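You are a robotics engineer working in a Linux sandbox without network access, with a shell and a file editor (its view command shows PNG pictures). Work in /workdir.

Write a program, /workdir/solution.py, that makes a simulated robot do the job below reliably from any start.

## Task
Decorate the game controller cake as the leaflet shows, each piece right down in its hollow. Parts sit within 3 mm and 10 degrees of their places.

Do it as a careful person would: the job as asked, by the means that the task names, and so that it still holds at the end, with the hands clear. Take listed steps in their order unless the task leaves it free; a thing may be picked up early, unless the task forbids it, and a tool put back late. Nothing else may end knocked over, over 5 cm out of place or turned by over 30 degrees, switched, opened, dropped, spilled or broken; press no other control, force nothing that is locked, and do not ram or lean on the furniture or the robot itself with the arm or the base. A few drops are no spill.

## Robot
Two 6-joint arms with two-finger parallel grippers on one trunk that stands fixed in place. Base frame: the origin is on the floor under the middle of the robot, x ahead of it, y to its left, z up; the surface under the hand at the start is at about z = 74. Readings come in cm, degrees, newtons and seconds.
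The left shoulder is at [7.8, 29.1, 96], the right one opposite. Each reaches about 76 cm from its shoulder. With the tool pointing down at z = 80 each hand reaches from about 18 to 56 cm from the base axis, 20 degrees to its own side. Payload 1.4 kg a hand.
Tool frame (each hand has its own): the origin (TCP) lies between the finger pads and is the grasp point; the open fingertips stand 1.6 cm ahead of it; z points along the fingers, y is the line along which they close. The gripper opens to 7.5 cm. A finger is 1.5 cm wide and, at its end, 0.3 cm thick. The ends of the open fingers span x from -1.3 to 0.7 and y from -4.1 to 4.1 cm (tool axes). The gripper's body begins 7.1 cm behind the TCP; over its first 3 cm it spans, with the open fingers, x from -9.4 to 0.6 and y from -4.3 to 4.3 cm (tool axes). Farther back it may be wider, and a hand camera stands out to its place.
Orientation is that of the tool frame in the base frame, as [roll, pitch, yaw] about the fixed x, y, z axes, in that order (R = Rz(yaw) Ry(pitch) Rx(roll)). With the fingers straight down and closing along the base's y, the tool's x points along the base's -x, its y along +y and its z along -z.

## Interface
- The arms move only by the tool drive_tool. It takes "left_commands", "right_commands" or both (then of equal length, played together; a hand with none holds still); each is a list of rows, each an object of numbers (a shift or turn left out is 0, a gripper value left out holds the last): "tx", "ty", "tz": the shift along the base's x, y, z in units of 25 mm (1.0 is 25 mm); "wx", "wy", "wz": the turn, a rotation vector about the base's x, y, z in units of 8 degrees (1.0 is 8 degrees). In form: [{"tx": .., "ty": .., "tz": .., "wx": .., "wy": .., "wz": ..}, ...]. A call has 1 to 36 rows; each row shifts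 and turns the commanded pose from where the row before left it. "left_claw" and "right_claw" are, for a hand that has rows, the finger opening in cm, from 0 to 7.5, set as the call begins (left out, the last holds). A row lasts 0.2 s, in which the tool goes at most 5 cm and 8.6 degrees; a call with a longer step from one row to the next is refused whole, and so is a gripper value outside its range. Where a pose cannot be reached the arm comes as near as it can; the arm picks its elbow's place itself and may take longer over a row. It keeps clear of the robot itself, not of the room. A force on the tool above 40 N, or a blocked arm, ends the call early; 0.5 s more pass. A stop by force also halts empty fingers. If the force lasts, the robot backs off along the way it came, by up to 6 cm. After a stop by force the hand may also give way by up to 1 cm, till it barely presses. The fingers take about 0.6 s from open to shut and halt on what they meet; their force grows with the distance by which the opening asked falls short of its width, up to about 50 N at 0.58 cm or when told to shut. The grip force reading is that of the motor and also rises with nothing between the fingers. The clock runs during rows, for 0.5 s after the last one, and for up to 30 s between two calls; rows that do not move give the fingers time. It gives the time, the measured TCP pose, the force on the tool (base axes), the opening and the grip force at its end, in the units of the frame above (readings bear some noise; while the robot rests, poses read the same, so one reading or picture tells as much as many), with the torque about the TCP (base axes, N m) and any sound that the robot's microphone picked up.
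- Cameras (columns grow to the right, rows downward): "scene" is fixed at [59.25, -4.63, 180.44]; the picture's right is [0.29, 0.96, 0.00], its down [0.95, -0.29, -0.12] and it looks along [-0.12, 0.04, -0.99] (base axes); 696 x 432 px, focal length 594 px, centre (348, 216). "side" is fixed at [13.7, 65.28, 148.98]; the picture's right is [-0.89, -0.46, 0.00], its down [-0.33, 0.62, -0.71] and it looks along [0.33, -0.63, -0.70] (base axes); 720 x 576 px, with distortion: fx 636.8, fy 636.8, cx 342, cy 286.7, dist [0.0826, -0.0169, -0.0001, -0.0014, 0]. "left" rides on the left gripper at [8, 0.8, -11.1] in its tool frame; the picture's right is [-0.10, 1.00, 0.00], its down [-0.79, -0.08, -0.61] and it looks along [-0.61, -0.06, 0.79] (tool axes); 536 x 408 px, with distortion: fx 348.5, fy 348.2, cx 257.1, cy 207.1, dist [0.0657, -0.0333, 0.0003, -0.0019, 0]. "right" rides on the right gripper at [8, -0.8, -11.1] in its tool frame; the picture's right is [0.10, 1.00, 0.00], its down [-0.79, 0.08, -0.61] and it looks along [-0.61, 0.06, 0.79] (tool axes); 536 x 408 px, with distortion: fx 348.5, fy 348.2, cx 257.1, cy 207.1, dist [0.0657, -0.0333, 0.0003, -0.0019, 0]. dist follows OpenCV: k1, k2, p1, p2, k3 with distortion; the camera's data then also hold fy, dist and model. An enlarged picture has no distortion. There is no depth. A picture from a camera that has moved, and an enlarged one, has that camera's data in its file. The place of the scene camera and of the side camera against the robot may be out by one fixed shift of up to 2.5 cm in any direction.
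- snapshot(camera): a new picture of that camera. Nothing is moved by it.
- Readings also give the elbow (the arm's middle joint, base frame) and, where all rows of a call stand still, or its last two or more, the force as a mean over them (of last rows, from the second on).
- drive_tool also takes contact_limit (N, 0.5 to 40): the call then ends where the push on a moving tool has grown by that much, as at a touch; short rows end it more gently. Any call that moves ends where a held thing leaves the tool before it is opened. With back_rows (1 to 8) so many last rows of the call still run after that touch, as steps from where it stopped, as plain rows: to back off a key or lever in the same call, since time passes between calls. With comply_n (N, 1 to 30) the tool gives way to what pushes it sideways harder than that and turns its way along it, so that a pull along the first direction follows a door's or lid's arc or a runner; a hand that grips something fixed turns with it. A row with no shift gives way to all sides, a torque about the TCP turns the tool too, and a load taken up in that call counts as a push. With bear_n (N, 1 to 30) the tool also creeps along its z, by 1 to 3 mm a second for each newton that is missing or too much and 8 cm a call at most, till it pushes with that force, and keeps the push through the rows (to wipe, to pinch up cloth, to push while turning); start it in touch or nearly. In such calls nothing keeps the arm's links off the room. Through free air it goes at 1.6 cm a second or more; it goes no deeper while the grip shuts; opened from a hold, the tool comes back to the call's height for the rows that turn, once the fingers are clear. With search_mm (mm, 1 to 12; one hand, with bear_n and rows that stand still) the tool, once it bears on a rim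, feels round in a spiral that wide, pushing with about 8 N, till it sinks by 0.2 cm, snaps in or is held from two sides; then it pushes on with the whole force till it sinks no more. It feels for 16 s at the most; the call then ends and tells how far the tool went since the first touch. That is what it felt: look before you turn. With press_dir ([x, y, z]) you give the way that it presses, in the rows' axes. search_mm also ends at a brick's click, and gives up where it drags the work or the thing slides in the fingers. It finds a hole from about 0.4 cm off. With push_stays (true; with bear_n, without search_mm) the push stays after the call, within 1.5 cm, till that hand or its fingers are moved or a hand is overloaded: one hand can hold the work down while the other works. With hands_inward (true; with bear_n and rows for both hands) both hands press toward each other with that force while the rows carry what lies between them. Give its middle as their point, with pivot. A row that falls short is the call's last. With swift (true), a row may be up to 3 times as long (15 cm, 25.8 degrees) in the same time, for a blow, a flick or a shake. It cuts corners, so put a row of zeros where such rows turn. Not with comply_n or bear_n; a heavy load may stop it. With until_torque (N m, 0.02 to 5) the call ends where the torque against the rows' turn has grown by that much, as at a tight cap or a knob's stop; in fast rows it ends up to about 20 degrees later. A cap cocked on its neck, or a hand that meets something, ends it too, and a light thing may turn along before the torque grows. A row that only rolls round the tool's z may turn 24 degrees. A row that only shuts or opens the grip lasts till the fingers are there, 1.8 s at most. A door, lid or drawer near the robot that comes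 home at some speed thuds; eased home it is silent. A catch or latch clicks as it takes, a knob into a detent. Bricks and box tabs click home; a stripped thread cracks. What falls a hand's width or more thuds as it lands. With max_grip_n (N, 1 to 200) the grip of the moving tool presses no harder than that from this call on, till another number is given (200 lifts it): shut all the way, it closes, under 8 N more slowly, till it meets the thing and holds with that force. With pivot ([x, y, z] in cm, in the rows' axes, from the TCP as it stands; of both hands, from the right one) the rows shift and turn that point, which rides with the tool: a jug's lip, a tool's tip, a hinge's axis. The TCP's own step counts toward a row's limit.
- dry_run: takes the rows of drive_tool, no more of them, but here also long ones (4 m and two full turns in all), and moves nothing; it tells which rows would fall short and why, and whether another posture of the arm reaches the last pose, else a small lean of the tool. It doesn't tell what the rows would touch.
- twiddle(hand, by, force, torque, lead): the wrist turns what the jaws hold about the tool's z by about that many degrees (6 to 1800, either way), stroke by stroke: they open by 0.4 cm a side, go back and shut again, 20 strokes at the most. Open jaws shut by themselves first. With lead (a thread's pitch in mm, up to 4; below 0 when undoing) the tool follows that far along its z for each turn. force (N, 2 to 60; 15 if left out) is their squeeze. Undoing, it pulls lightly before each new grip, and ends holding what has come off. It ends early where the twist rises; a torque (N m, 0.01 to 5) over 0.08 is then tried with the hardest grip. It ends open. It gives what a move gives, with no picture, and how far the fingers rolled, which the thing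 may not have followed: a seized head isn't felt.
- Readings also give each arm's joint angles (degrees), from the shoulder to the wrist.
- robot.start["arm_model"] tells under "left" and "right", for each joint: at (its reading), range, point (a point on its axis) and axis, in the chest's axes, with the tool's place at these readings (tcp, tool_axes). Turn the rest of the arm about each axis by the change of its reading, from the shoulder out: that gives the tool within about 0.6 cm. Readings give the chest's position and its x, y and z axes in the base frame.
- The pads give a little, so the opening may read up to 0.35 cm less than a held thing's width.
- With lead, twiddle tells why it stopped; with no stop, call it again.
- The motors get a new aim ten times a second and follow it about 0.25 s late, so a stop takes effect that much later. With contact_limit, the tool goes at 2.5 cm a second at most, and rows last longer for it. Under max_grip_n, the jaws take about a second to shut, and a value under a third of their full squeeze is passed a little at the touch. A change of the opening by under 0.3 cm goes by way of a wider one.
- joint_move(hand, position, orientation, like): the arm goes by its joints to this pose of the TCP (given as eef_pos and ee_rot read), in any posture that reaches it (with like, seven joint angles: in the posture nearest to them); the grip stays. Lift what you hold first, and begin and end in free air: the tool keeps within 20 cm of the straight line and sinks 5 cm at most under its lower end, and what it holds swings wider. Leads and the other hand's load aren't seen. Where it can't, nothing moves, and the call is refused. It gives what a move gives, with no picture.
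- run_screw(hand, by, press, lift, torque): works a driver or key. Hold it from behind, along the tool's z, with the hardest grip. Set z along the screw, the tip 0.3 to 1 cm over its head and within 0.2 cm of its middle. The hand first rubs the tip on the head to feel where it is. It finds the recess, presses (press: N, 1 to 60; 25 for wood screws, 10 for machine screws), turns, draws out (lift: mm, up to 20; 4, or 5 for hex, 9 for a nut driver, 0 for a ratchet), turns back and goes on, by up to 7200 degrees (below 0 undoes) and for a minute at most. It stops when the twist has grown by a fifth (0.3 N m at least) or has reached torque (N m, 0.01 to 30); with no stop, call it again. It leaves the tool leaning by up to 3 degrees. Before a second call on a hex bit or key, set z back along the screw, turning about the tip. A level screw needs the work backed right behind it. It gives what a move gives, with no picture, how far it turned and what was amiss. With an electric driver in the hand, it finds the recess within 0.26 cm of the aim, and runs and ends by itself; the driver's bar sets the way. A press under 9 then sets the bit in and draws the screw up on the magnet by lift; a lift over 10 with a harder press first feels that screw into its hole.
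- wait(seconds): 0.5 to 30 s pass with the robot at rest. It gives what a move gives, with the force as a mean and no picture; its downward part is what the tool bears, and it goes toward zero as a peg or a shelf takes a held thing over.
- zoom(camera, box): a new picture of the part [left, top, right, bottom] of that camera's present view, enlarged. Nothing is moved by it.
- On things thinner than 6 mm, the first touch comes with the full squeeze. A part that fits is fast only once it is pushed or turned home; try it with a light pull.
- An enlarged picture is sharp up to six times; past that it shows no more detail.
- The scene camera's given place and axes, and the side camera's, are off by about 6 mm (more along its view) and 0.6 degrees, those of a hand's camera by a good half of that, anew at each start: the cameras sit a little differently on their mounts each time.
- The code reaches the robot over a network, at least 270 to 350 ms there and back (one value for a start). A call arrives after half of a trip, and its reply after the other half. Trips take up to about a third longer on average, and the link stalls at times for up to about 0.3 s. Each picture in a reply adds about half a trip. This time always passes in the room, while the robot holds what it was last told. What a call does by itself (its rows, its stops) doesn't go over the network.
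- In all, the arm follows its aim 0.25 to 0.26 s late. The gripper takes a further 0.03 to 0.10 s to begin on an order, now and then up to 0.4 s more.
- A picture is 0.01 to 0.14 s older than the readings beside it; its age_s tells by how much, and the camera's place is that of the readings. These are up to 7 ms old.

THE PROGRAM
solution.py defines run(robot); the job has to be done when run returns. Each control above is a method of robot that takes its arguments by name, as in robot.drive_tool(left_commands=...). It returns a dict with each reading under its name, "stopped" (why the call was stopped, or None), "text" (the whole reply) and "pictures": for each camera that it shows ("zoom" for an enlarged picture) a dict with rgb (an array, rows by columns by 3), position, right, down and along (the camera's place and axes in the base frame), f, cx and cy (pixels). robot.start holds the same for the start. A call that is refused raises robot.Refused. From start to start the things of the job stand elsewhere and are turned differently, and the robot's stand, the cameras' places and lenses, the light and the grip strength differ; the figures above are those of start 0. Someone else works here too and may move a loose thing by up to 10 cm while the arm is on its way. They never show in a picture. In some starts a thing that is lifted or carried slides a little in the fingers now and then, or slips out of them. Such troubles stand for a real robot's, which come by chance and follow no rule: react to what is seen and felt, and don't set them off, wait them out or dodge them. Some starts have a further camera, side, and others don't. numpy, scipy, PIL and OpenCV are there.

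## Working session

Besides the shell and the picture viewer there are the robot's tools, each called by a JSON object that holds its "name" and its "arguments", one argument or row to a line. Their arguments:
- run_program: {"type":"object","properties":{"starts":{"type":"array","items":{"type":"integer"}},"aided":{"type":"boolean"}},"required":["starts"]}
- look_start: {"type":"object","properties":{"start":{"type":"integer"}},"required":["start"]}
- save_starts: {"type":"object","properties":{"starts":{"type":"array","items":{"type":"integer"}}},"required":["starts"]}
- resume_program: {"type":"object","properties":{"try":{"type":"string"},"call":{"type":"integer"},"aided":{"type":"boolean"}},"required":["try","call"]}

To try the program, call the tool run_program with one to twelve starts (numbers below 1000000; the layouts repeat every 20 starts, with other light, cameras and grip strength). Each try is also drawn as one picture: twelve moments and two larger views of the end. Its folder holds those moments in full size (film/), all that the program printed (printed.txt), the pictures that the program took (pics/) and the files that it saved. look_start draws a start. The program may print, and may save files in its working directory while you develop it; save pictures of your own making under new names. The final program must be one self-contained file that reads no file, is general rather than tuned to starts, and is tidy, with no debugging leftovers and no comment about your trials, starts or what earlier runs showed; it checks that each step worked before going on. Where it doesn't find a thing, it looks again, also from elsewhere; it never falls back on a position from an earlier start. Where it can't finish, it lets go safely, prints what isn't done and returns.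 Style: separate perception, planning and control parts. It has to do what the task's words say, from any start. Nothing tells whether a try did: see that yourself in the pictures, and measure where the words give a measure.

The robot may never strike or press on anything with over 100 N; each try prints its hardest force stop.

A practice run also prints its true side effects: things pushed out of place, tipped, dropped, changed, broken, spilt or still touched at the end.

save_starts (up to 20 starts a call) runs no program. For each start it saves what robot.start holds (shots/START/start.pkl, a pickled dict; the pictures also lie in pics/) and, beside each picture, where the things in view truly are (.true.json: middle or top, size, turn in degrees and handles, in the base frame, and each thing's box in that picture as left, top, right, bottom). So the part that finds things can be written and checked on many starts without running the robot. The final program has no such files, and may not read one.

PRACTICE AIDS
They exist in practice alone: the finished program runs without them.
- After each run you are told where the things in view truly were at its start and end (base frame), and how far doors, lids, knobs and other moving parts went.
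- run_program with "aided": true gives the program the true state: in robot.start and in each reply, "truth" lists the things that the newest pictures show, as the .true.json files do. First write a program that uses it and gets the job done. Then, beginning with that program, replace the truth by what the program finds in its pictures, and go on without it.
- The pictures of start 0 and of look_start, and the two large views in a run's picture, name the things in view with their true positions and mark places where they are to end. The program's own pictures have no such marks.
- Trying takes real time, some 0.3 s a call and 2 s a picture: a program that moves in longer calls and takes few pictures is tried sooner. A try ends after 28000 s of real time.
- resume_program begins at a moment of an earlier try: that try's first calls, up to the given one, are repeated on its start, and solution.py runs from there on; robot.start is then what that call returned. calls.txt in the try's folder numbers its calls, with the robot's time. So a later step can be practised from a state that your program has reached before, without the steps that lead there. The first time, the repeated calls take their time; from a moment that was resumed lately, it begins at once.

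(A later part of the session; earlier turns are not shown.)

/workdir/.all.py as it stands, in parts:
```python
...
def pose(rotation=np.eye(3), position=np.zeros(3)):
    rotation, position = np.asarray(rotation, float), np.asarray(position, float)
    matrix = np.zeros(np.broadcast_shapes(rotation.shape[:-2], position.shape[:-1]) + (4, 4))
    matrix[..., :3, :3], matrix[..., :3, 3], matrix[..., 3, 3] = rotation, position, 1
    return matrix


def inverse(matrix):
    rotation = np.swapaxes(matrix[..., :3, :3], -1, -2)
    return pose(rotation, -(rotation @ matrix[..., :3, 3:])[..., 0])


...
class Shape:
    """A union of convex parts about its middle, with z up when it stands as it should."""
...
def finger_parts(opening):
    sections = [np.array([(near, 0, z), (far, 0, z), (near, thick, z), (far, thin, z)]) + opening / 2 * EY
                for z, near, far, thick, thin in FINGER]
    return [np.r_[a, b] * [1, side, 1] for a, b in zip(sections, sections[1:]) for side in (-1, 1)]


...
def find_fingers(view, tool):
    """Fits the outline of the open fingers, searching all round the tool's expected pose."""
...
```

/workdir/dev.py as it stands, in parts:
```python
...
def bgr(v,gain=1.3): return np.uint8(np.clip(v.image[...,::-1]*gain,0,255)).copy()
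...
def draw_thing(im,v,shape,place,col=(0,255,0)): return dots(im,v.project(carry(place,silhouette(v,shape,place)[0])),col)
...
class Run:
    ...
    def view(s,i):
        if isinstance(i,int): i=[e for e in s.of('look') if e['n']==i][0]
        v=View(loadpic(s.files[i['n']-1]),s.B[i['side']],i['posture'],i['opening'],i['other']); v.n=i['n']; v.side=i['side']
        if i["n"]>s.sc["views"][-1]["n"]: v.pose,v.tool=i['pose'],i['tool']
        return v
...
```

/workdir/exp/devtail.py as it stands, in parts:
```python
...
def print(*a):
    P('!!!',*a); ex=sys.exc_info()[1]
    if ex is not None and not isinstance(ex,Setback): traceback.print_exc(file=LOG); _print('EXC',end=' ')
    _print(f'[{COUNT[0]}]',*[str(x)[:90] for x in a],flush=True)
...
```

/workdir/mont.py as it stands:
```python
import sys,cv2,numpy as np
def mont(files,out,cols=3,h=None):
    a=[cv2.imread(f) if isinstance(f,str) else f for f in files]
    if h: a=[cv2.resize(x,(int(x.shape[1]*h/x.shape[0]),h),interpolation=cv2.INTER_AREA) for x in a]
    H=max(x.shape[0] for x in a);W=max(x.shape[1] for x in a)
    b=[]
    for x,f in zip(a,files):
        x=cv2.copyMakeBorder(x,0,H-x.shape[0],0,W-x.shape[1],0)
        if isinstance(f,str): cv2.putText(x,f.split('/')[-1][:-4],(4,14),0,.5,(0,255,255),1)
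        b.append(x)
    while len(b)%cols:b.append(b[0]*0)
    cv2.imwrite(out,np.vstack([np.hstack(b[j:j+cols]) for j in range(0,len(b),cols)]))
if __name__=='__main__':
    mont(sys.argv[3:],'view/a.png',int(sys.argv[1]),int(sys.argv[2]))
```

View /workdir/runs/039_start134/film.png

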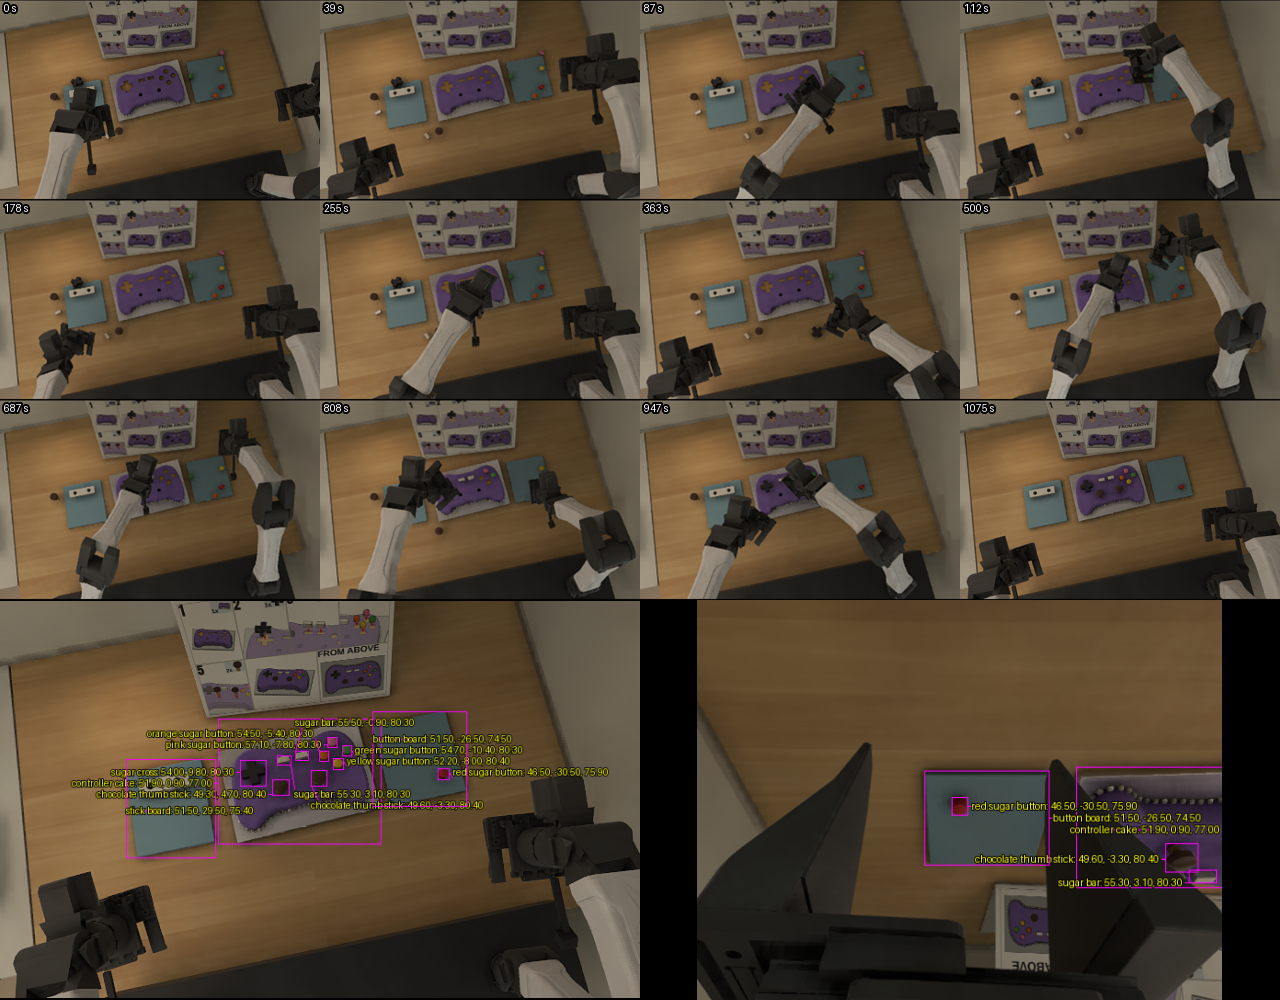

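```bash
cd /workdir && cat t77.py; cat t75.py | head -40; ls runs/039_start155/pics | head -30; cat dev.py | head -60
```

```text
from dev import *
rng=np.random.default_rng(0)
def fresh(st,h,tint=None,d=np.zeros(6)):
    b=Body(h,st); g=b.given_mount; b.tint=b.tint if tint is None else tint; b.mount=b.given_mount=nudged(g,d); return b,g
def mk(p,b,g): return View(p,b,np.r_[b.kinematics.solve(campose(p)@inverse(g)),np.zeros(6)],7.5,[])
for s in (134,127,128,132,137,138,123)[int(sys.argv[1])::2]:
  st=pickle.load(open(f'shots/{s}/start.pkl','rb')); fs=picfiles('data/r036_134' if s==134 else f'runs/036_start{s}')
  for h,n in(('left',1),('right',7))+((('right',9),) if s==134 else ()):
    b,g=fresh(st,h); tint=mk(loadpic(fs[n-1]),b,g).wood_tint(); p=loadpic(fs[n]); b.tint=tint; t=time.process_time(); b.fit_mount(mk(p,b,g)); m=b.mount
    print(s,h,'%.2f'%b.mounts[0][1],g[:3,:3].T@difference(m,g)[:3],difference(m,g)[3:]/DEG,'%.1fs'%(time.process_time()-t),end=' | '); errs=[]
    for k in range(12):
        d=difference(m,g)+np.r_[g[:3,:3]@(rng.uniform(-1,1,3)*[1,1,1.7]),rng.normal(0,.3*DEG,3)]; b,_=fresh(st,h,tint,d); b.fit_mount(mk(p,b,g))
        errs.append(np.linalg.norm((inverse(b.mount)-inverse(m))[:3,3]))
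    print(np.sort(errs)[-5:],flush=True)
from dev import *
st=pickle.load(open('shots/134/start.pkl','rb')); fs=picfiles('data/r036_134')
B={h:Body(h,st) for h in('left','right')}
def view(n,h,op=7.5):
    p=loadpic(fs[n-1]); b=B[h]; q=b.kinematics.solve(campose(p)@inverse(b.given_mount)); return View(p,b,np.r_[q,np.zeros(6)],op,[])
if __name__=='__main__':
  ims=[]
  for h,n in(('left',1),('right',7)):
    b=B[h]; v0=view(n,h); b.tint=v0.wood_tint(); v=view(n+1,h); im=bgr(v); sh=Shape(finger_parts(7.5)[:4]); draw_thing(im,v,sh,v.tool,(0,0,255))
    s=b.fit_mount(v); d=difference(b.mount,b.given_mount); print(h,b.tint,s,b.given_mount[:3,3],d[:3],d[3:]/DEG)
    v=view(n+1,h); ims+=[bgr(v0),draw_thing(im,v,sh,v.tool),classes(v)]
  v=view(99,'right',3.3); ims.append(draw_thing(bgr(v),v,Shape(finger_parts(3.3)[:4]),v.tool))
  mont(ims,'view/a.png',3,400)
000_left.json
000_left.png
000_right.json
000_right.png
000_scene.json
000_scene.png
000_side.json
000_side.png
013_zoom.json
013_zoom.png
014_zoom.json
014_zoom.png
016_zoom.json
016_zoom.png
017_zoom.json
017_zoom.png
020_zoom.json
020_zoom.png
021_zoom.json
021_zoom.png
023_zoom.json
023_zoom.png
026_zoom.json
026_zoom.png
029_zoom.json
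029_zoom.png
030_zoom.json
030_zoom.png
033_zoom.json
033_zoom.png
import sys,glob,json,pickle,os,time
exec(compile(''.join(open(f).read() for f in sorted(glob.glob(os.environ.get('SRC','/workdir/src')+'/[a-z]_*.py'))),'/workdir/.all.py','exec'))
open('/workdir/.all.py','w').write(''.join(open(f).read() for f in sorted(glob.glob(os.environ.get('SRC','/workdir/src')+'/[a-z]_*.py'))))
from mont import mont
np.set_printoptions(precision=2,suppress=True,linewidth=170)
def rd(r,h): return pose(Rotation.from_euler('xyz',r[h+'_ee_rot'],degrees=True).as_matrix(),r[h+'_eef_pos'])
def loadpic(f):
    p={k:(np.array(v) if isinstance(v,list) else v) for k,v in json.load(open(f[:-4]+'.json')).items()}
    p['rgb']=cv2.imread(f)[...,::-1].copy(); p['file']=f; return p
def campose(p):
    u,_,vt=np.linalg.svd(np.c_[p['right'],p['down'],p['along']]); return pose(u@vt,p['position'])
def picfiles(run):
    return sorted([f for f in glob.glob(run+'/pics/*.png') if not os.path.basename(f).startswith('000')],key=lambda f:int(os.path.basename(f).split('_')[0]))
def loadlog(run):
    L=pickle.load(open(run+'/log.pkl','rb')); fs=iter(picfiles(run))
    for e in L[1:]:
        for c,p in e[2].get('pictures',{}).items(): p['file']=next(fs)
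    return L
SURVEYS=['data/s%d'%s for s in(29,24,33,35,37,39,20,25)]
def shots(run):
    L=loadlog(run); out=[]
    for name,kw,r,ex in L:
        if name=='zoom':
            p=loadpic(r['pictures']['zoom']['file']); out.append(dict(ex['tag'],pic=p))
    return L[0][2],out
def bgr(v,gain=1.3): return np.uint8(np.clip(v.image[...,::-1]*gain,0,255)).copy()
def dots(im,px,col=(0,255,0),r=0):
    for p in px:
        if np.abs(p).max()<5000: cv2.circle(im,(int(round(p[0])),int(round(p[1]))),r,col,-1)
    return im
def draw_thing(im,v,shape,place,col=(0,255,0)): return dots(im,v.project(carry(place,silhouette(v,shape,place)[0])),col)
def draw_cake(im,v,cake,col=(0,255,0),hid=None,r=0): return dots(im,v.project(carry(cake,rim_edges(v,cake,v.gripper if hid is None else hid,2.5).points)),col,r)
PAL=dict(wood=(90,140,180),tan=(60,170,220),purple=(200,70,130),teal=(160,150,70),blue=(200,50,0),white=(255,255,255),black=(0,0,0),brown=(20,50,100),pink=(200,130,255),red=(0,0,255),orange=(0,130,255),yellow=(0,255,255),green=(0,200,0))
def classes(v): return np.uint8(sum(v.share(k)[...,None]*np.array(PAL[k]) for k in v.shares))
def load_views(run):
    st,S=shots(run); st['pictures']={h:loadpic(f'{run}/pics/000_{h}.png') for h in('left','right')} if os.path.exists(f'{run}/pics/000_left.json') else st['pictures']
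    B={h:Body(h,st) for h in('left','right')}; V=[]
    for s in S:
        b=B[s['side']]; q=b.kinematics.solve(campose(s['pic'])@inverse(b.given_mount))
        v=View(s['pic'],b,np.r_[q,s['slack']],s['opening']); v.tag=s['tag']; v.side=s['side']; V.append(v)
    return st,B,V
def load_cal(run):
    st,B,V=load_views(run)
    cake,c=pickle.load(open(run+'/cal.pkl','rb'))
    for h in B: B[h].mount,B[h].tint,B[h].errors=c[h]
    for v in V: v.update()
    tr=[t for t in st['truth'] if 'controller' in t['name']][0]
    W=cake@inverse(pose(about(2,tr['yaw']*DEG),np.array(tr['centre'])+[0,0,3]))  # true world -> my world
    return st,B,V,cake,W
class Run:
    def __init__(s,run):
        s.run=run; d=pickle.load(open(run+'/ev.pkl','rb')); s.events,s.moves,s.start=d['events'],d['moves'],d['start']; s.files=picfiles(run)
        st=dict(s.start); s.B={h:Body(h,st) for h in('left','right')}
        e=[e for k,e in s.events if k=='scene']
        if e:
            s.sc=e[0]
            for h,b in s.B.items(): b.mount,b.tint,b.errors=s.sc['bodies'][h]
    def of(s,kind): return [e for k,e in s.events if k==kind]
    def view(s,i):
        if isinstance(i,int): i=[e for e in s.of('look') if e['n']==i][0]
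```

```bash
cd /workdir && sed -n 1,369p src/c_vision.py
```

```text
# =====================================================================================================================
# Perception, first part: pictures, colours, and fitting shapes to edges.
# =====================================================================================================================

# Mean and spread of log(red / green), log(blue / green) and log(brightness), all relative to the table's wood.
COLOURS = {
    "wood": ((0.0, 0.0, 0.0), (0.05, 0.07, 0.35)),
    "tan": ((0.05, -0.22, -0.25), (0.06, 0.08, 0.4)),
    "purple": ((0.06, 0.87, -0.15), (0.07, 0.14, 0.45)),
    "teal": ((-0.42, 0.39, -0.1), (0.07, 0.08, 0.4)),
    "blue": ((-0.65, 0.72, -0.5), (0.1, 0.1, 0.4)),
    "white": ((-0.13, 0.26, 0.05), (0.06, 0.08, 0.38)),
    "black": ((-0.16, 0.36, -1.15), (0.07, 0.09, 0.3)),
    "brown": ((0.13, 0.14, -0.85), (0.1, 0.08, 0.3)),
    "pink": ((0.42, 0.53, -0.1), (0.12, 0.1, 0.4)),
    "red": ((1.0, 0.32, -0.6), (0.17, 0.14, 0.4)),
    "orange": ((0.52, -0.62, -0.4), (0.13, 0.22, 0.4)),
    "yellow": ((0.01, -0.85, -0.2), (0.1, 0.22, 0.4)),
    "green": ((-0.72, -0.38, -0.6), (0.16, 0.2, 0.4)),
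}
WOOD_TINT = np.array([0.18, -0.39])
SHEEN = {"brown": "white black pink"}  # what a glossy colour may look like at its outline, where it mirrors things


def sampled(image, pixels):
    """The image at fractional pixels, given as an array of rows by columns by two."""
    pixels = np.clip(pixels, -1e3, 1e4).astype(np.float32)
    return cv2.remap(image, pixels[..., 0], pixels[..., 1], cv2.INTER_LINEAR, borderMode=cv2.BORDER_REPLICATE)


def blurred(image, sigma):
    return cv2.GaussianBlur(image.astype(np.float32), (0, 0), sigma)


def disc(radius):
    return cv2.getStructuringElement(cv2.MORPH_ELLIPSE, (2 * int(round(radius)) + 1,) * 2)


def fill(canvas, corners, value=1):
    cv2.fillPoly(canvas, [np.int32(np.clip(corners, -5e3, 5e3) * 8)], value, shift=3)


def hull(points):
    """Indices of the corners of the convex hull of 2-d points, counterclockwise with y up."""
    return cv2.convexHull(np.float32(points), returnPoints=False)[:, 0]


class View:
    """A picture without distortion, with the place of its camera and what the own gripper covers of it."""

    def __init__(self, picture, body, posture, opening, other_arm=()):
        self.image = picture["rgb"].astype(np.float32)
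        self.focal, self.centre = picture["f"], np.array([picture["cx"], picture["cy"]]) - 0.5
        self.size = np.array(self.image.shape[1::-1])
        self.body, self.posture, self.opening, self.other_arm = body, posture, opening, other_arm
        self.update()

    def update(self):
        """Takes up what is now known of the arm and its camera."""
        self.tool = self.body.tool(self.posture)
        self.pose = self.tool @ self.body.mount
        self.gripper = self.mask([carry(self.tool, part) for part in gripper_parts(self.opening)[:-1]], 0.06)
        self.covered = self.gripper | self.mask(self.other_arm, 0.15)
        self.tint = self.body.tint
        self.__dict__.pop("shares", None)

    def move(self, matrix):
        """Corrects the place of the camera, and of the tool that it rides on."""
        self.pose, self.tool = matrix @ self.pose, matrix @ self.tool

    def project(self, points):
        inner = (points - self.pose[:3, 3]) @ self.pose[:3, :3]
        return inner[..., :2] / np.maximum(inner[..., 2:], 0.5) * self.focal + self.centre

    def rays(self, pixels):
        flat = (np.asarray(pixels) - self.centre) / self.focal
        return unit(np.concatenate([flat, np.ones_like(flat[..., :1])], -1) @ self.pose[:3, :3].T)

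    def on_level(self, pixels, height):
        rays = self.rays(pixels)
        return self.pose[:3, 3] + rays * (height - self.pose[2, 3]) / np.minimum(rays[..., 2:], -0.02)

    def scale(self, point):
        """Pixels to the cm at a point."""
        return self.focal / np.maximum((point - self.pose[:3, 3]) @ self.pose[:3, 2], 3)

    def shows(self, pixels, hidden):
        inside = np.all((pixels >= 1) & (pixels <= self.size - 2), -1)
        whole = np.clip(np.rint(pixels), 0, self.size - 1).astype(int)
        return inside & ~hidden[whole[..., 1], whole[..., 0]]

    def mask(self, parts, margin=0.0):
        canvas = np.zeros(self.size[::-1], np.uint8)
        for part in parts:
            if np.all((part - self.pose[:3, 3]) @ self.pose[:3, 2] < 1):
                continue
            pixels = self.project(part)
            corners = np.clip(pixels[hull(pixels)], -5e3, 5e3)
            fill(canvas, corners)
            width = int(2 * margin * self.scale(part.mean(0)))
            if width:
                cv2.polylines(canvas, [np.int32(corners)], True, 1, min(width, 200))
        return canvas > 0

    def features(self):
        smooth = blurred(self.image, 1.0) + 6
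        light = smooth.mean(-1)
        usual = np.clip(np.percentile(light[~self.gripper | self.gripper.all()], 60), 60, 150)
        logs = np.log(smooth)
        return np.stack([logs[..., 0] - logs[..., 1] - self.tint[0], logs[..., 2] - logs[..., 1] - self.tint[1],
                         np.log(light / usual)], -1).astype(np.float32)

    @cached_property
    def shares(self):
        """For each colour, how likely each pixel is to have it, from 0 to 255."""
        features, odds = self.features(), {}
        for name, (mean, spread) in COLOURS.items():
            distance = (((features - np.float32(mean)) / np.float32(spread)) ** 2).sum(-1)
            odds[name] = (1 + distance / 6) ** -4.5 / np.float32(np.prod(spread) ** 0.5)
        total = sum(odds.values())
        return {name: np.uint8(255 * (odd / total) + 0.5) for name, odd in odds.items()}

    def share(self, names):
        """How likely each pixel is to have one of the colours, from 0 to 1."""
        return sum(np.float32(self.shares[name]) for name in names.split()) / 255

    def wood_tint(self):
        """The tint of the commonest colour that is roughly that of wood."""
        tints, middle = self.features()[~self.gripper, :2], np.zeros(2)
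        for reach in (0.25, 0.15, 0.1):
            middle = np.median(np.r_[[middle], tints[np.linalg.norm(tints - middle, axis=1) < reach]], 0)
        return self.tint + middle


@dataclass
class Edges:
    """Points of a model, in its own frame, and where along their normals a picture shows them."""

    view: View
    points: np.ndarray
    pixels: np.ndarray
    normals: np.ndarray
    found: np.ndarray  # between 0 and 1

    def misses(self, place):
        return np.sum((self.view.project(carry(place, self.points)) - self.pixels) * self.normals, 1)

    def slopes(self, place):
        """How each miss changes with a nudge of the place."""
        view, points = self.view, carry(place, self.points)
        inner = (points - view.pose[:3, 3]) @ view.pose[:3, :3]
        depth = -np.sum(self.normals * inner[:, :2], 1) / inner[:, 2]
        push = view.focal / inner[:, 2:] * np.c_[self.normals, depth] @ view.pose[:3, :3].T
        return np.c_[push, np.cross(points - place[:3, 3], push)]

    def support(self, place, tolerance=1.5):
        return self.found * np.exp(-0.5 * (self.misses(place) / tolerance) ** 2)


def spreads(shift, turning):
    """Six spreads of a pose, from one or three of its position and one or three of its orientation."""
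    return np.r_[shift * np.ones(3), turning * np.ones(3)]


def firmness(shift, turning, axes=np.eye(3)):
    """Information matrix of a pose that is known to these spreads along and about the given axes."""
    both = np.kron(np.eye(2), axes)
    return both @ np.diag(spreads(shift, turning) ** -2) @ both.T


def settle(place, edges, tolerance, prior, firm, drifts, drift_firms):
    """Robust least squares: the place that fits the edges and the prior, where each view may be shifted a little.

    Returns the place and the views' shifts.
    """
    for _ in range(3):
        normal = block_diag(firm, *drift_firms)
        pull = normal @ np.r_[difference(place, prior), np.ravel(drifts)]
        for index, (edge, drift) in enumerate(zip(edges, drifts)):
            misses, slopes = edge.misses(shifted(place, drift)), edge.slopes(shifted(place, drift))
            weights = edge.found / (1 + (misses / tolerance) ** 2) ** 2 / tolerance ** 2 / 3
            rows = np.zeros((len(misses), len(pull)))
            rows[:, :6], rows[:, 6 + 3 * index:9 + 3 * index] = slopes, slopes[:, :3]
            normal += rows.T @ (rows * weights[:, None])
            pull += rows.T @ (weights * misses)
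        step = -np.linalg.solve(normal, pull)
        place, drifts = nudged(place, step[:6]), drifts + step[6:].reshape(-1, 3)
    return place, drifts


def along_border(corners, pixels, spacing):
    """Evenly spaced points on a closed polygon, and its normals there in the picture, which point out of it."""
    sides = np.roll(pixels, -1, 0) - pixels
    lengths = np.linalg.norm(sides, axis=1)
    ends = np.cumsum(lengths)
    at = np.linspace(0, ends[-1], int(np.clip(ends[-1] / spacing, 16, 160)), endpoint=False)
    side = np.minimum(np.searchsorted(ends, at, "right"), len(ends) - 1)
    part = 1 - (ends[side] - at) / np.maximum(lengths[side], 1e-9)
    sense = np.sign(np.sum(pixels[:, 0] * sides[:, 1] - pixels[:, 1] * sides[:, 0]))
    points = corners[side] + part[:, None] * (np.roll(corners, -1, 0) - corners)[side]
    return points, sense * unit(sides[side, ::-1] * [1, -1])


def best_peaks(strength, score, offsets):
    """In each row, the offset of the peak of `strength` that scores best, to a part of a pixel, and that score."""
    peaks = (strength[:, 1:-1] >= strength[:, :-2]) & (strength[:, 1:-1] > strength[:, 2:])
    scores = score[:, 1:-1] * peaks
    rows, best = np.arange(len(score)), scores.argmax(1) + 1
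    before, at, after = (strength[rows, best + k] for k in (-1, 0, 1))
    part = np.clip(0.5 * (before - after) / np.minimum(before - 2 * at + after, -1e-6), -0.5, 0.5)
    return offsets[best] + part, scores.max(1)


def best_shift(image, pixels, normals, reach):
    """The shift in the picture that lays a border on the steepest outward fall of the image."""
    step = max(1.0, reach / 12)
    smooth = blurred(image, 0.8 * step)
    shifts = np.stack(np.meshgrid(*[np.arange(-reach, reach + 0.1, step)] * 2), -1).reshape(-1, 1, 2)
    across = (step + 1) * normals
    fall = (sampled(smooth, pixels + shifts - across) - sampled(smooth, pixels + shifts + across)).sum(1)
    return shifts[np.argmax(fall * (1 - 0.1 * np.sum(shifts[:, 0] ** 2, 1) / reach ** 2)), 0]


def slid(view, place, shift):
    """The place moved across the view so that its picture shifts by so many pixels."""
    return shifted(place, view.pose[:3, :2] @ shift / view.scale(place[:3, 3]))


def silhouette(view, shape, place):
    """Points of the shape on its outline in the view, their normals in the picture, and the part of each."""
    polygons = []
    for part in shape.parts:
        pixels = view.project(carry(place, part))
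        corners = hull(pixels)
        polygons.append((part[corners], pixels[corners]))
    found = []
    for index, (corners, pixels) in enumerate(polygons):
        points, normals = along_border(corners, pixels, 3)
        keep = np.ones(len(points), bool)
        for _, other in polygons[:index] + polygons[index + 1:]:
            outward = unit((np.roll(other, -1, 0) - other)[:, ::-1] * [1, -1])
            keep &= (view.project(carry(place, points)) @ outward.T - np.sum(other * outward, 1)).max(1) > 1
        found.append((points[keep], normals[keep], np.full(keep.sum(), index)))
    return [np.concatenate(column) for column in zip(*found)]


@dataclass
class Sight:
    """A view of a thing: what is hidden in it, how far its camera may be off, and the level that it is sunk to."""

    view: View
    hidden: np.ndarray
    doubt: float = 0.001
    depth_doubt: float = 0.0
    floor: float = -np.inf

    def firmness(self, point):
        along = self.depth_doubt * unit(point - self.view.pose[:3, 3])
        return np.linalg.inv(self.doubt ** 2 * np.eye(3) + np.outer(along, along))


def outline_edges(sight, thing, place, reach):
    """Edges near the thing's outline with its colour inside and, unless the background shares it, another outside."""
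    view, hidden = sight.view, sight.hidden
    points, normals, parts = silhouette(view, thing.shape, place)
    pixels = view.project(carry(place, points))
    keep = view.shows(pixels, hidden) & view.shows(pixels + 3 * normals, hidden)
    keep &= carry(place, points)[:, 2] > sight.floor
    if not keep.any():
        return Edges(view, points[keep], pixels[keep], normals[keep], np.zeros(0))
    points, normals, parts, pixels = points[keep], normals[keep], parts[keep], pixels[keep]
    offsets = np.arange(-int(reach) - 6, int(reach) + 7.0)
    grid = pixels[:, None] + offsets[:, None] * normals[:, None]
    colour = sampled(view.image, grid)
    strength = np.linalg.norm(ndimage.gaussian_filter1d(colour, 1.2, 1, order=1), axis=2)
    beyond = pixels[:, None] + view.scale(place[:3, 3]) * np.array([0.6, 0.9, 1.2])[:, None] * normals[:, None]
    shares = [view.share(names) + 0.6 * view.share(SHEEN.get(names, "")) for names in thing.colours]
    own, behind = (np.array([sampled(share, at) for share in shares])[parts, np.arange(len(parts))]
                   for at in (grid, beyond))
    own, behind = ndimage.uniform_filter1d(own, 3, 1), np.median(behind, 1, keepdims=True)
    contrast = strength / (strength + 0.02 * colour.mean(-1) + 0.3)
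    score = contrast * (0.15 + np.roll(own, 3, 1)) * (1.1 - np.roll(own, -4, 1) * (1 - 0.55 * behind))
    score *= view.shows(grid, hidden) * (np.abs(offsets) <= reach) * (1 - 0.4 * (offsets / reach) ** 2)
    offset, best = best_peaks(strength, score, offsets)
    return Edges(view, points, pixels + offset[:, None] * normals, normals, np.clip((best - 0.08) / 0.3, 0, 1))


@dataclass
class Fit:
    place: np.ndarray
    support: float  # the part of the visible outline that lies on edges
    seen: int  # points of the outline that are visible
    drifts: np.ndarray = None  # for each sight, how far from the place it shows the thing
    supports: list = None  # for each sight


def fit_thing(thing, start, sights, firm, reach=0.4, prior=None, drifts=None):
    """Moves a thing from `start` till its outline lies on the edges in all the sights."""
    place, drifts = start, np.zeros((len(sights), 3)) if drifts is None else drifts
    scales = [sight.view.scale(start[:3, 3]) for sight in sights]
    for part in (1, 1, 0.5, 0.25, 0.12, 0):
        reaches = [max(3.0, part * reach * scale) for scale in scales]
        edges = [outline_edges(sight, thing, shifted(place, drift), pixels)
                 for sight, drift, pixels in zip(sights, drifts, reaches)]
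        place, drifts = settle(place, edges, max(reaches) / 2.5, start if prior is None else prior, firm, drifts,
                               [sight.firmness(start[:3, 3]) for sight in sights])
    supports = [edge.support(shifted(place, drift)) for edge, drift in zip(edges, drifts)]
    seen = sum(map(len, supports))
    support = sum(map(np.sum, supports)) / (seen + 5)
    return Fit(place, support, seen, drifts, [row.sum() / (len(row) + 5) for row in supports])


def rim_edges(view, cake, hidden, reach):
    """Edges near the visible rims of the hollows at which the blue rises to that of the icing."""
    borders = [along_border(rim, view.project(carry(cake, rim)), 2.5) for rim in map(Hollow.rim_points, HOLLOWS)]
    points, normals = (np.concatenate(column) for column in zip(*borders))
    pixels = view.project(carry(cake, points))
    keep = np.all([view.shows(pixels + offset * normals, hidden) for offset in (-3, 0, 3)], 0)
    points, pixels, normals = points[keep], pixels[keep], normals[keep]
    if not keep.any():
        return Edges(view, points, pixels, normals, np.zeros(0))
    offsets = np.arange(-int(reach) - 5, int(reach) + 6.0)
    grid = pixels[:, None] + offsets[:, None] * normals[:, None]
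    blue = sampled(view.image, grid)[..., 2]
    rise = ndimage.gaussian_filter1d(blue, 1.0, 1, order=1)
    icing = np.percentile(blue[:, -3], 70)
    bright = np.clip(4 * np.roll(blue, -4, 1) / icing - 2.4, 0, 1) * np.roll(sampled(view.share("purple"), grid), -4, 1)
    score = np.maximum(rise, 0) / (np.abs(rise) + 0.02 * icing) * bright
    score *= view.shows(grid, hidden) * (np.abs(offsets) <= reach) * (1 - 0.3 * (offsets / reach) ** 2)
    offset, best = best_peaks(rise, score, offsets)
    return Edges(view, points, pixels + offset[:, None] * normals, normals, np.clip((best - 0.2) / 0.3, 0, 1))


def cake_edges(view, cake, hidden, seated, reach):
    """Edges near the rims and, more sparsely, near the seated pieces, each given with its sight and its seat."""
    rims = rim_edges(view, cake, hidden, reach)
    rows = [(rims.points, rims.pixels, rims.normals, rims.found)]
    for piece, sight, seat in seated:
        edges = outline_edges(sight, piece, cake @ seat, reach)
        rows.append([column[::4] for column in (carry(seat, edges.points), edges.pixels, edges.normals, edges.found)])
    return Edges(view, *map(np.concatenate, zip(*rows)))


def icing_share(view):
    """How likely each pixel is to show the cake's lit top."""
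    blue, purple = blurred(view.image[..., 2], 0.7), view.share("purple")
    if (purple > 0.5).sum() < 50:
        return 0 * purple
    return purple * np.clip(4 * blue / np.percentile(blue[purple > 0.5], 70) - 2.4, 0, 1)


def fit_cake(view, start, hidden, firm, reach, seated=()):
    """Fits the cake, which is expected within `reach` cm of `start`, by its rims and any pieces that sit in it.

    Returns the fit and the information matrix that the edges give it.
    """
    edges = cake_edges(view, start, hidden, seated, 2.5)
    if len(edges.points) < 12:
        return Fit(start, 0.0, 0), np.zeros((6, 6))
    points = carry(start, edges.points)
    scale = view.scale(points.mean(0))
    cake = slid(view, start, best_shift(-icing_share(view), view.project(points), edges.normals, reach * scale))
    for part in (1, 1, 0.6, 0.35, 0.2, 0):
        pixels = max(2.5, part * min(reach / 2, 0.8) * scale)
        edges = cake_edges(view, cake, hidden, seated, pixels)
        cake, _ = settle(cake, [edges], pixels / 2.5, start, firm, np.zeros((1, 3)), [1e6 * np.eye(3)])
    support, slopes = edges.support(cake, 1.2), edges.slopes(cake)
    return Fit(cake, support.sum() / (len(support) + 5), len(support)), slopes.T @ (slopes * support[:, None]) / 3
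```

```bash
cd /workdir && sed -n 60,80p dev.py; mkdir -p data/mounts && for s in 134 150 151 153 155; do mkdir -p data/mounts/$s/pics; cp runs/039_start$s/ev.pkl data/mounts/$s/; ls runs/039_start$s/pics | sort -n | head -44 | while read f; do cp runs/039_start$s/pics/$f data/mounts/$s/pics/; done; done
cat > t78.py <<'EOF'
from dev import *
R=Run('data/mounts/155'); ims=[]
for n in (2,4,6):
    b=R.B['left']; b.mount=b.given_mount; v=R.view(n); f=find_fingers(v,v.tool); sh=Shape(finger_parts(v.opening)[:4])
    print(n,f.support,f.seen,(inverse(f.place)@v.pose-b.given_mount)[:3,3])
    im=bgr(v); draw_thing(im,v,sh,v.tool,(0,0,255)); draw_thing(im,v,sh,f.place); ims.append(im)
    b.mount=R.sc['bodies']['left'][0]; v=R.view(n); f=find_fingers(v,v.pose@inverse(b.given_mount))
    print(n,f.support,f.seen,(inverse(f.place)@v.pose-b.given_mount)[:3,3])
    im=bgr(v); draw_thing(im,v,sh,v.tool,(0,0,255)); draw_thing(im,v,sh,f.place); ims.append(im)
mont(ims,'view/a.png',2,500)
EOF
python t78.py
```

```text
        if isinstance(i,int): i=[e for e in s.of('look') if e['n']==i][0]
        v=View(loadpic(s.files[i['n']-1]),s.B[i['side']],i['posture'],i['opening'],i['other']); v.n=i['n']; v.side=i['side']
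        if i["n"]>s.sc["views"][-1]["n"]: v.pose,v.tool=i['pose'],i['tool']
        return v
    def sight(s,i):
        v=s.view(i['view']); return Sight(v,np.unpackbits(i['hidden'])[:v.gripper.size].reshape(v.gripper.shape)>0,i['doubt'],i['depth_doubt'],i['floor'])
    def scene(s,snap=None):
        sc=object.__new__(Scene); e=s.sc; sc.cake=e['cake']; sc.table=sc.cake[2,3]-6
        sc.boards=[Thing('box',BOARD,('teal',),p) for p in e['boards']]; sc.holders=[Thing('box',HOLDER,('white',),p) for p in e['holders']]
        sc.open=np.unpackbits(e['open'])[:PLAN[...,0].size].reshape(PLAN.shape[:2])>0; sc.bounds=np.float32(e['bounds'])+np.float32(sc.table); sc.pieces=[]; sc.filled={}; sc.field=np.unpackbits(e.get('field',e['open']))[:PLAN[...,0].size].reshape(PLAN.shape[:2])>0
        if snap: sc.cake=snap['cake']; sc.pieces=[Thing(n,*PIECES[n],p,u) for n,p,u in snap['pieces']]; sc.filled={HOLLOWS[h]:sc.pieces[i] for h,i in snap.get('filled',{}).items()}
        return sc
2 0.7517021133531796 227 [ 0.69  0.13 -0.54]
2 0.75152524739577 227 [ 0.68  0.13 -0.54]
4 0.7028040459196366 241 [ 1.44 -0.11 -1.6 ]
4 0.7017777018963812 241 [ 1.44 -0.11 -1.6 ]
6 0.7021367988816883 218 [ 0.71  0.14 -0.51]
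6 0.7020231469003375 218 [ 0.71  0.14 -0.51]
```

View /workdir/view/a.png

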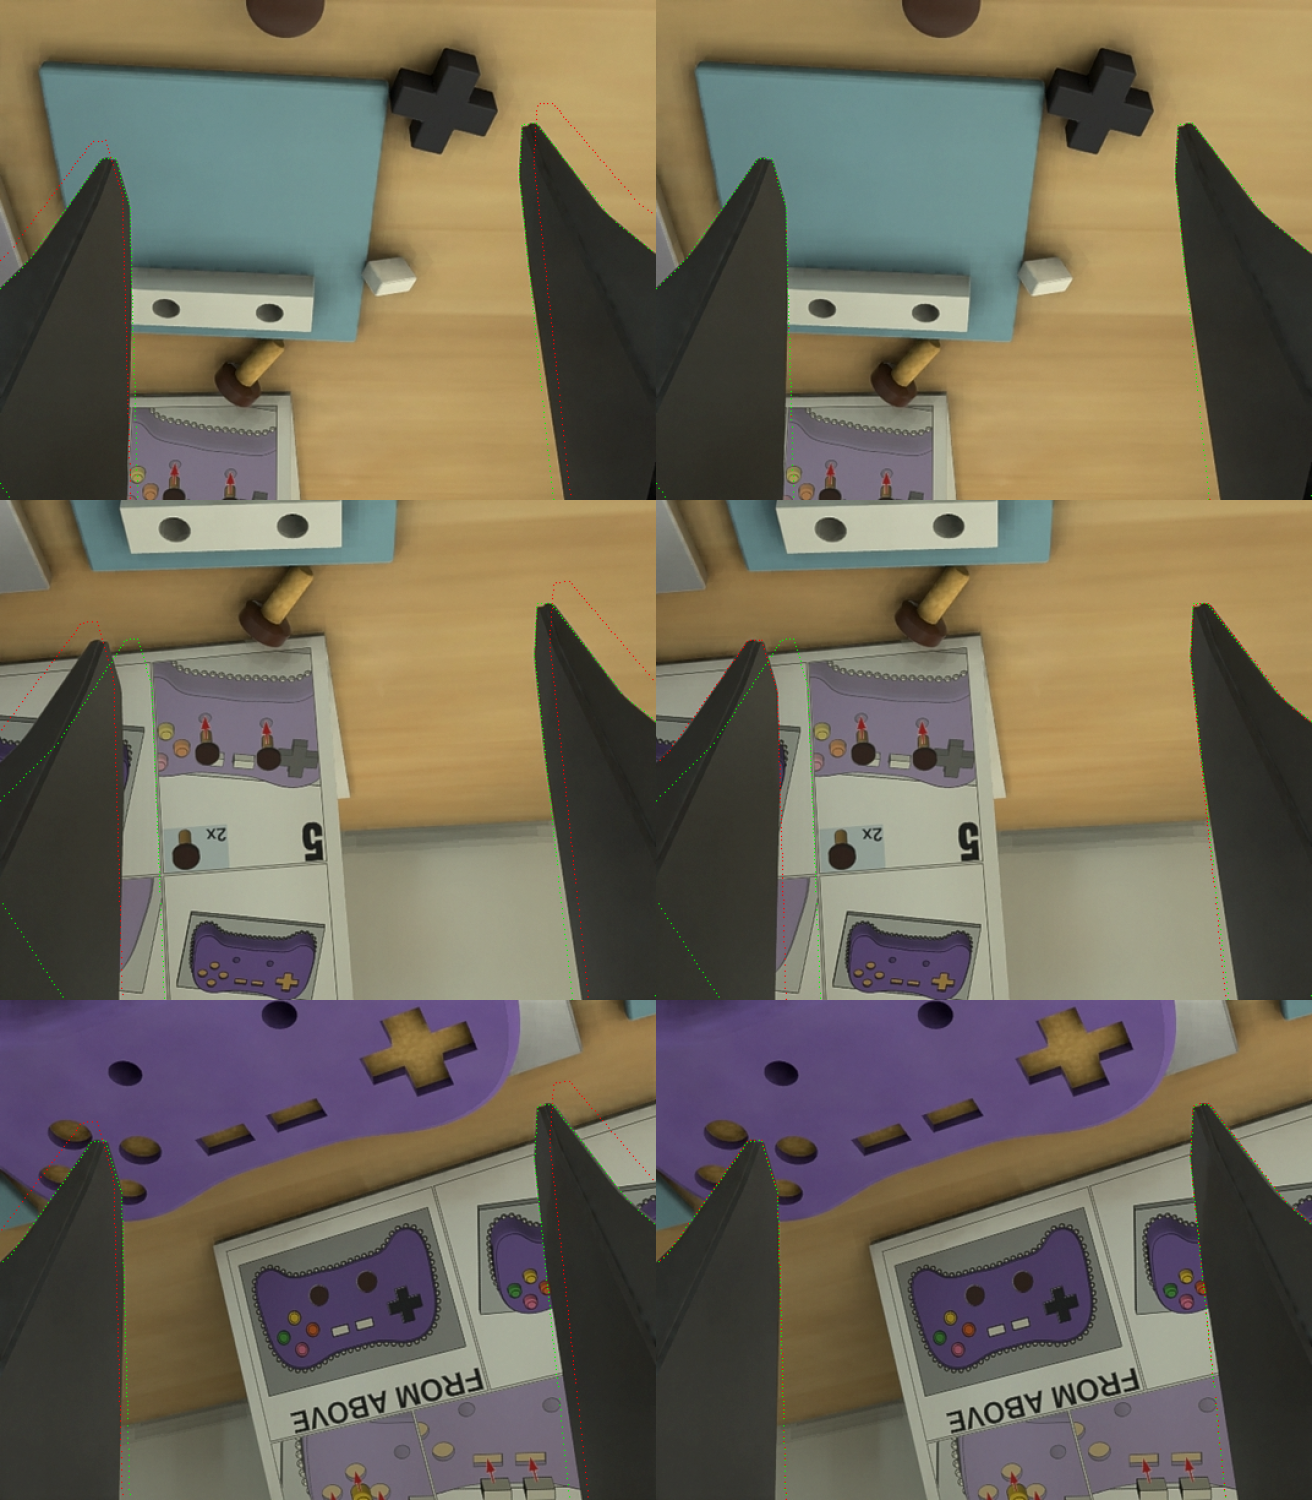

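```bash
cd /workdir && sed -n 1,40p src/a_geometry.py && cat src/h_control.py
```

```text
import itertools
from contextlib import suppress
from dataclasses import dataclass, field, replace
from functools import cache, cached_property

import cv2
import numpy as np
from scipy import ndimage
from scipy.linalg import block_diag
from scipy.optimize import least_squares
from scipy.spatial.transform import Rotation

# =====================================================================================================================
# Geometry. Lengths are in cm, angles in radians, poses are 4 x 4 matrices.
# =====================================================================================================================

DEG = np.pi / 180
EX, EY, EZ = np.eye(3)
SHOULDER = 1  # the number of the first pitch joint


class Setback(Exception):
    """Something went otherwise than planned; it is worth looking again and making a new plan."""


def unit(v):
    v = np.asarray(v, float)
    return v / np.maximum(np.linalg.norm(v, axis=-1, keepdims=True), 1e-12)


def turn(vector):
    """Rotation matrix (or matrices) of a rotation vector (or vectors)."""
    return Rotation.from_rotvec(np.asarray(vector, float)).as_matrix()


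def turn_vector(matrix):
    return Rotation.from_matrix(matrix).as_rotvec()


def about(axis, angle):

# =====================================================================================================================
# Control: driving one arm, its gripper and its camera.
# =====================================================================================================================


class Arm:
    """Drives an arm by its joint angles and makes up for the friction and the slack in its joints.

    A joint stays where it is while its aim is within a band about it, whose middle is off by a sag. So a move is
    aimed at the far edge of the band, and ends with the aim back in the middle. Both are learnt from move to move.
    """

    BAND = np.array([0.46, 0.35, 0.45, 0.7, 0.89, 0.91]) * DEG  # half widths without a load
    GROWTH = np.array([0, 0.025, 0.019, 0.06, 0, 0]) * DEG  # of these, for each cm that the hand is out from the joint
    SCATTER = np.array([0.12, 0.27, 0.35, 0.27, 0.1, 0.15]) * DEG  # of where a joint stops
    PLAY = np.array([0.17, 0.1, 0.1, 0.1, 0.1, 0.13]) * DEG
    GRIP_FORCE = 22

    def __init__(self, robot, side):
        self.robot, self.side, self.other = robot, side, None
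        self.body = Body(side, robot.start)
        self.kinematics = self.body.kinematics
        lens = robot.start["pictures"][side]
        self.picture_size = np.array(lens["rgb"].shape[1::-1])
        self.focal, self.centre = lens["f"], (lens["cx"], lens["cy"])
        self.read = self.aim = self.kinematics.solve(read_pose(robot.start, side))
        self.adrift = True  # whether the aim that the robot holds is known only roughly
        self.slack, self.widening, self.sag = np.zeros((3, 6))
        self.opening = robot.start[side + "_gripper_width"]
        self.piece = self.grasp = self.hold = None  # what it holds, how, and the pose of that in the tool's frame
        self.home = self.stance(18, 5, 24, 5, 5)

    def stance(self, out, bearing, height, lean, heading):
        """Angles for a tool pose about the arm's base: bearing and heading count outward, height from the table."""
        bearing, heading = np.sign(self.kinematics.base[1]) * np.array([bearing, heading]) * DEG
        position = np.r_[self.kinematics.base[:2], TABLE_LEVEL + height] + out * about(2, bearing) @ EX
        return self.kinematics.solve(pose(about(2, heading) @ about(1, -lean * DEG) @ Kinematics.DOWN, position))

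    @property
    def angles(self):
        return self.read - self.slack * self.body.slack()

    @property
    def tool(self):
        return self.body.tool(self.angles)

    def load_points(self):
        return carry(self.hold, self.piece.shape.points) if self.piece else np.zeros((0, 3))

    def parts(self, tool=None):
        """Convex parts of the arm, for leaving it out of the other camera's pictures."""
        tool, joints = self.tool if tool is None else tool, self.kinematics.joints(self.angles)
        ball = rounded_box(np.full(3, 2 * LINK_RADIUS), LINK_RADIUS)
        return ([carry(tool, part) for part in gripper_parts(self.opening) + [CAMERA_BOX]]
                + [np.r_[ball + start, ball + end] for start, end in zip(joints, joints[1:])])

    def band(self, angles):
        arms = carry(self.kinematics.forward(angles), [HAND_MIDDLE]) - self.kinematics.joints(angles)[:3]
        levers = np.abs(arms @ about(2, angles[0])[:, 0])
        return self.BAND + self.GROWTH * np.r_[0, levers, 0, 0] + self.widening

    def call(self, control, **arguments):
        try:
            return getattr(self.robot, control)(**arguments)
        except self.robot.Refused as refusal:
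            raise Setback(f"{control} was refused: {refusal}") from refusal

    def take_in(self, reply, aim):
        """Notes the reply to a move that was to end at this aim."""
        read = self.kinematics.solve(read_pose(reply, self.side))
        self.slack = np.clip(self.slack + (read - self.read) / self.PLAY, -1, 1)
        self.read, self.opening, self.aim = read, reply[self.side + "_gripper_width"], aim
        hindrance = reply["stopped"] or "out of reach" in reply["text"] and "it can go no farther"
        if hindrance:
            self.aim, self.adrift = self.kinematics.limited(self.read), True
        if self.piece and self.opening < self.grasp.widths[0] - 0.7:
            raise Setback(f"the {self.lose().name} slipped out of the fingers")
        if hindrance:
            raise Setback(f"the {self.side} arm was stopped: {hindrance}")

    def lose(self):
        """Takes the piece as no longer held, and as being somewhere near where it was. Returns it."""
        piece, self.piece = self.piece, None
        piece.pose, piece.sure = self.tool @ self.hold, False
        return piece

    def commands(self, aims):
        """The argument that has the robot go through these joint aims, a row for each."""
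        tools = self.kinematics.forward([self.aim, *aims])
        steps = [difference(to, start) / np.repeat([2.5, 8 * DEG], 3) for start, to in zip(tools, tools[1:])]
        rows = [dict(zip(("tx", "ty", "tz", "wx", "wy", "wz"), step.tolist())) for step in steps]
        return {self.side + "_commands": rows}

    def drive(self, aims, **options):
        for first in range(0, len(aims), 36):
            batch = self.kinematics.limited(aims[first:first + 36])
            self.take_in(self.call("drive_tool", **self.commands(batch), **options), batch[-1])

    def can_follow(self, corners):
        """Whether the robot would let the arm go this way."""
        path = path_along(self.aim, corners, 4 * DEG)
        aims = self.kinematics.limited(path[:0:-(1 + len(path) // 36)][::-1])
        return "fall short" not in self.call("dry_run", **self.commands(aims))["text"]

    def rows_to(self, start, goal, step):
        """Aims from one aim to another, so that the tool goes at most `step` cm and twice as many degrees a row."""
        tools = self.kinematics.forward(np.linspace(start, goal, 9))
        moves = 8 * np.array([difference(to, at) for at, to in zip(tools, tools[1:])])
        size = max(np.linalg.norm(moves[:, :3], axis=1).max(), np.linalg.norm(moves[:, 3:], axis=1).max() / DEG / 2,
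                   np.abs(goal - start).max() / DEG / 2)
        return list(np.linspace(start, goal, int(size / step) + 2)[1:])

    def follow(self, corners, step, pause=0, free=True):
        """Moves the joints straight from corner to corner, with so many rows of rest at each.

        The bands are learnt from where the joints stop or creep to, if the move is meant to be free of any touch.
        """
        aims, at, ways = [self.aim], self.angles, np.zeros(6)
        for corner in corners:
            turned = (np.abs(corner - at) > 0.005 * DEG) & (np.sign(corner - at) != ways)
            ways = np.where(turned, np.sign(corner - at), ways)
            if turned.any():
                aims += self.rows_to(aims[-1], at - self.sag + ways * self.band(at) * np.where(turned, 0.8, 1), 3.5)
            aims += self.rows_to(aims[-1], corner - self.sag + ways * self.band(corner), step)
            aims, at = aims + [aims[-1]] * pause, corner
        self.drive(aims[1:] + [aims[-1]] * (2 - pause) + self.rows_to(aims[-1], at - self.sag, 3.5))
        if free and not self.adrift and self.kinematics.room(at) > 1.5 * DEG:
            lesson = np.clip(self.angles - at, -0.8 * DEG, 0.8 * DEG)
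            crept = np.abs(lesson) > 0.35 * DEG
            self.sag = np.clip(self.sag + np.where(ways != 0, 0.2, 0.7 * crept) * lesson, -1.5 * DEG, 1.5 * DEG)
            self.widening = np.clip(self.widening - 0.08 * lesson * ways, -0.3 * DEG, 0.6 * DEG)

    def swing(self, corners):
        """A long move through free air, after which the robot is told its aim anew if that is in doubt."""
        self.follow(corners, 3.0 if self.piece else 3.8, 1)
        if self.adrift or np.abs(self.angles - corners[-1]).max() > 3 * DEG:
            tool = self.kinematics.forward(self.aim)
            turned = Rotation.from_matrix(tool[:3, :3]).as_euler("xyz", degrees=True)
            with suppress(self.robot.Refused):
                reply = self.robot.joint_move(hand=self.side, position=tool[:3, 3].tolist(),
                                              orientation=turned.tolist(),
                                              like=self.kinematics.to_readings(self.aim).tolist())
                self.take_in(reply, self.aim)
                self.adrift = False
                self.follow(corners[-1:], 1.5)

    def slide(self, tool, step=1.2, free=True):
        """Takes the tool straight to a pose."""
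        move = difference(tool, self.tool)
        parts = np.linspace(0, 1, int(np.linalg.norm(move[:3]) / 1.5) + 2)[1:]
        corners = self.body.angles(np.array([nudged(self.tool, part * move) for part in parts]))
        if self.kinematics.room(corners).min() < -1.5 * DEG:
            raise Setback("the place is out of reach")
        self.follow(corners, step, free=free)

    def correction(self, goal, frame, tolerances, loose=()):
        """The joint steps that best bring a frame that rides on the tool to the goal.

        Only those joints are used whose moving is worth their scatter; that of the loose joints doesn't count.
        """
        now, free = self.tool @ frame, np.isin(np.arange(6), loose)
        miss = difference(goal, now) / tolerances
        slopes = np.array([difference(self.body.tool(self.angles + 1e-3 * way) @ frame, now) for way in np.eye(6)]).T
        slopes, options = slopes / 1e-3 / tolerances[:, None], []
        for chosen in itertools.product((False, True), repeat=6):
            used = np.array(chosen) | free
            damped = np.r_[slopes * used, np.eye(6) / (15 * DEG)]
            step = used * np.linalg.lstsq(damped, np.r_[miss, np.zeros(6)], rcond=None)[0]
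            scatter = np.sum((slopes * (used & ~free) * self.SCATTER / 2) ** 2)
            options.append((np.sum((slopes @ step - miss) ** 2) + scatter + 0.7 * np.any(used & ~free), step))
        return min(options, key=lambda option: option[0])[1]

    def trim(self, tool, tolerances):
        """Brings the tool to within tolerances of a pose nearby."""
        for _ in range(2):
            step = self.correction(tool, np.eye(4), tolerances)
            if step.any():
                self.follow([self.angles + 0.85 * step], 1.0, free=False)

    def lever(self):
        """How far the tool sinks for each radian of the shoulder."""
        return np.linalg.norm(self.tool[:2, 3] - self.kinematics.base[:2])

    def line_up(self, goal, frame, tolerances):
        """Brings a frame that rides on the tool to where a dip lowers it onto the goal. Returns the number of moves."""
        for count in range(7):
            step = self.correction(goal, frame, tolerances, [SHOULDER])
            height = step[SHOULDER] * self.lever()
            step[SHOULDER] = 0 if 0.6 * HOVER < height < 1.6 * HOVER else (height - HOVER) / self.lever()
            if not step.any():
                break
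            gain = 1 if abs(step).max() > 1.5 * DEG else 0.85
            self.follow([self.angles + gain * step], 1.0, free=height > 0.4 * HOVER)
        return count

    def dip(self, depth):
        """Lowers the tool, or lifts it, by the shoulder alone, which keeps it on a known arc."""
        self.follow([self.angles + depth / self.lever() * np.eye(6)[SHOULDER]], 0.25, free=False)

    def ease(self):
        """Stops pressing."""
        self.drive(self.rows_to(self.aim, self.angles - self.sag, 1.0))

    def spread(self, opening):
        """Sets the fingers so far apart."""
        self.piece = None
        self.drive([self.aim] * 3, **{self.side + "_claw": float(min(opening, OPEN))})

    def shut(self):
        self.drive([self.aim] * 6, **{self.side + "_claw": 0.0}, max_grip_n=self.GRIP_FORCE)

    def look(self, point=None, span=None):
        """A whole view, or one that is enlarged about a point so that it is `span` cm high there."""
        size, pixel, zoom = self.picture_size, self.picture_size / 2, 1.0
        if point is not None:
            inner = carry(inverse(self.tool @ self.body.mount), [point])[0]
            pixel = inner[:2] / inner[2] * self.focal + self.centre
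            zoom = np.clip(size[1] * inner[2] / self.focal / span, 1, 6)
        half = size / 2 / zoom
        middle = np.clip(pixel, half, size - half)
        box = np.r_[middle - half, middle + half].tolist()
        picture = self.call("zoom", camera=self.side, box=box)["pictures"]["zoom"]
        return View(picture, self.body, np.r_[self.read, self.slack], self.opening, self.other.parts())
```

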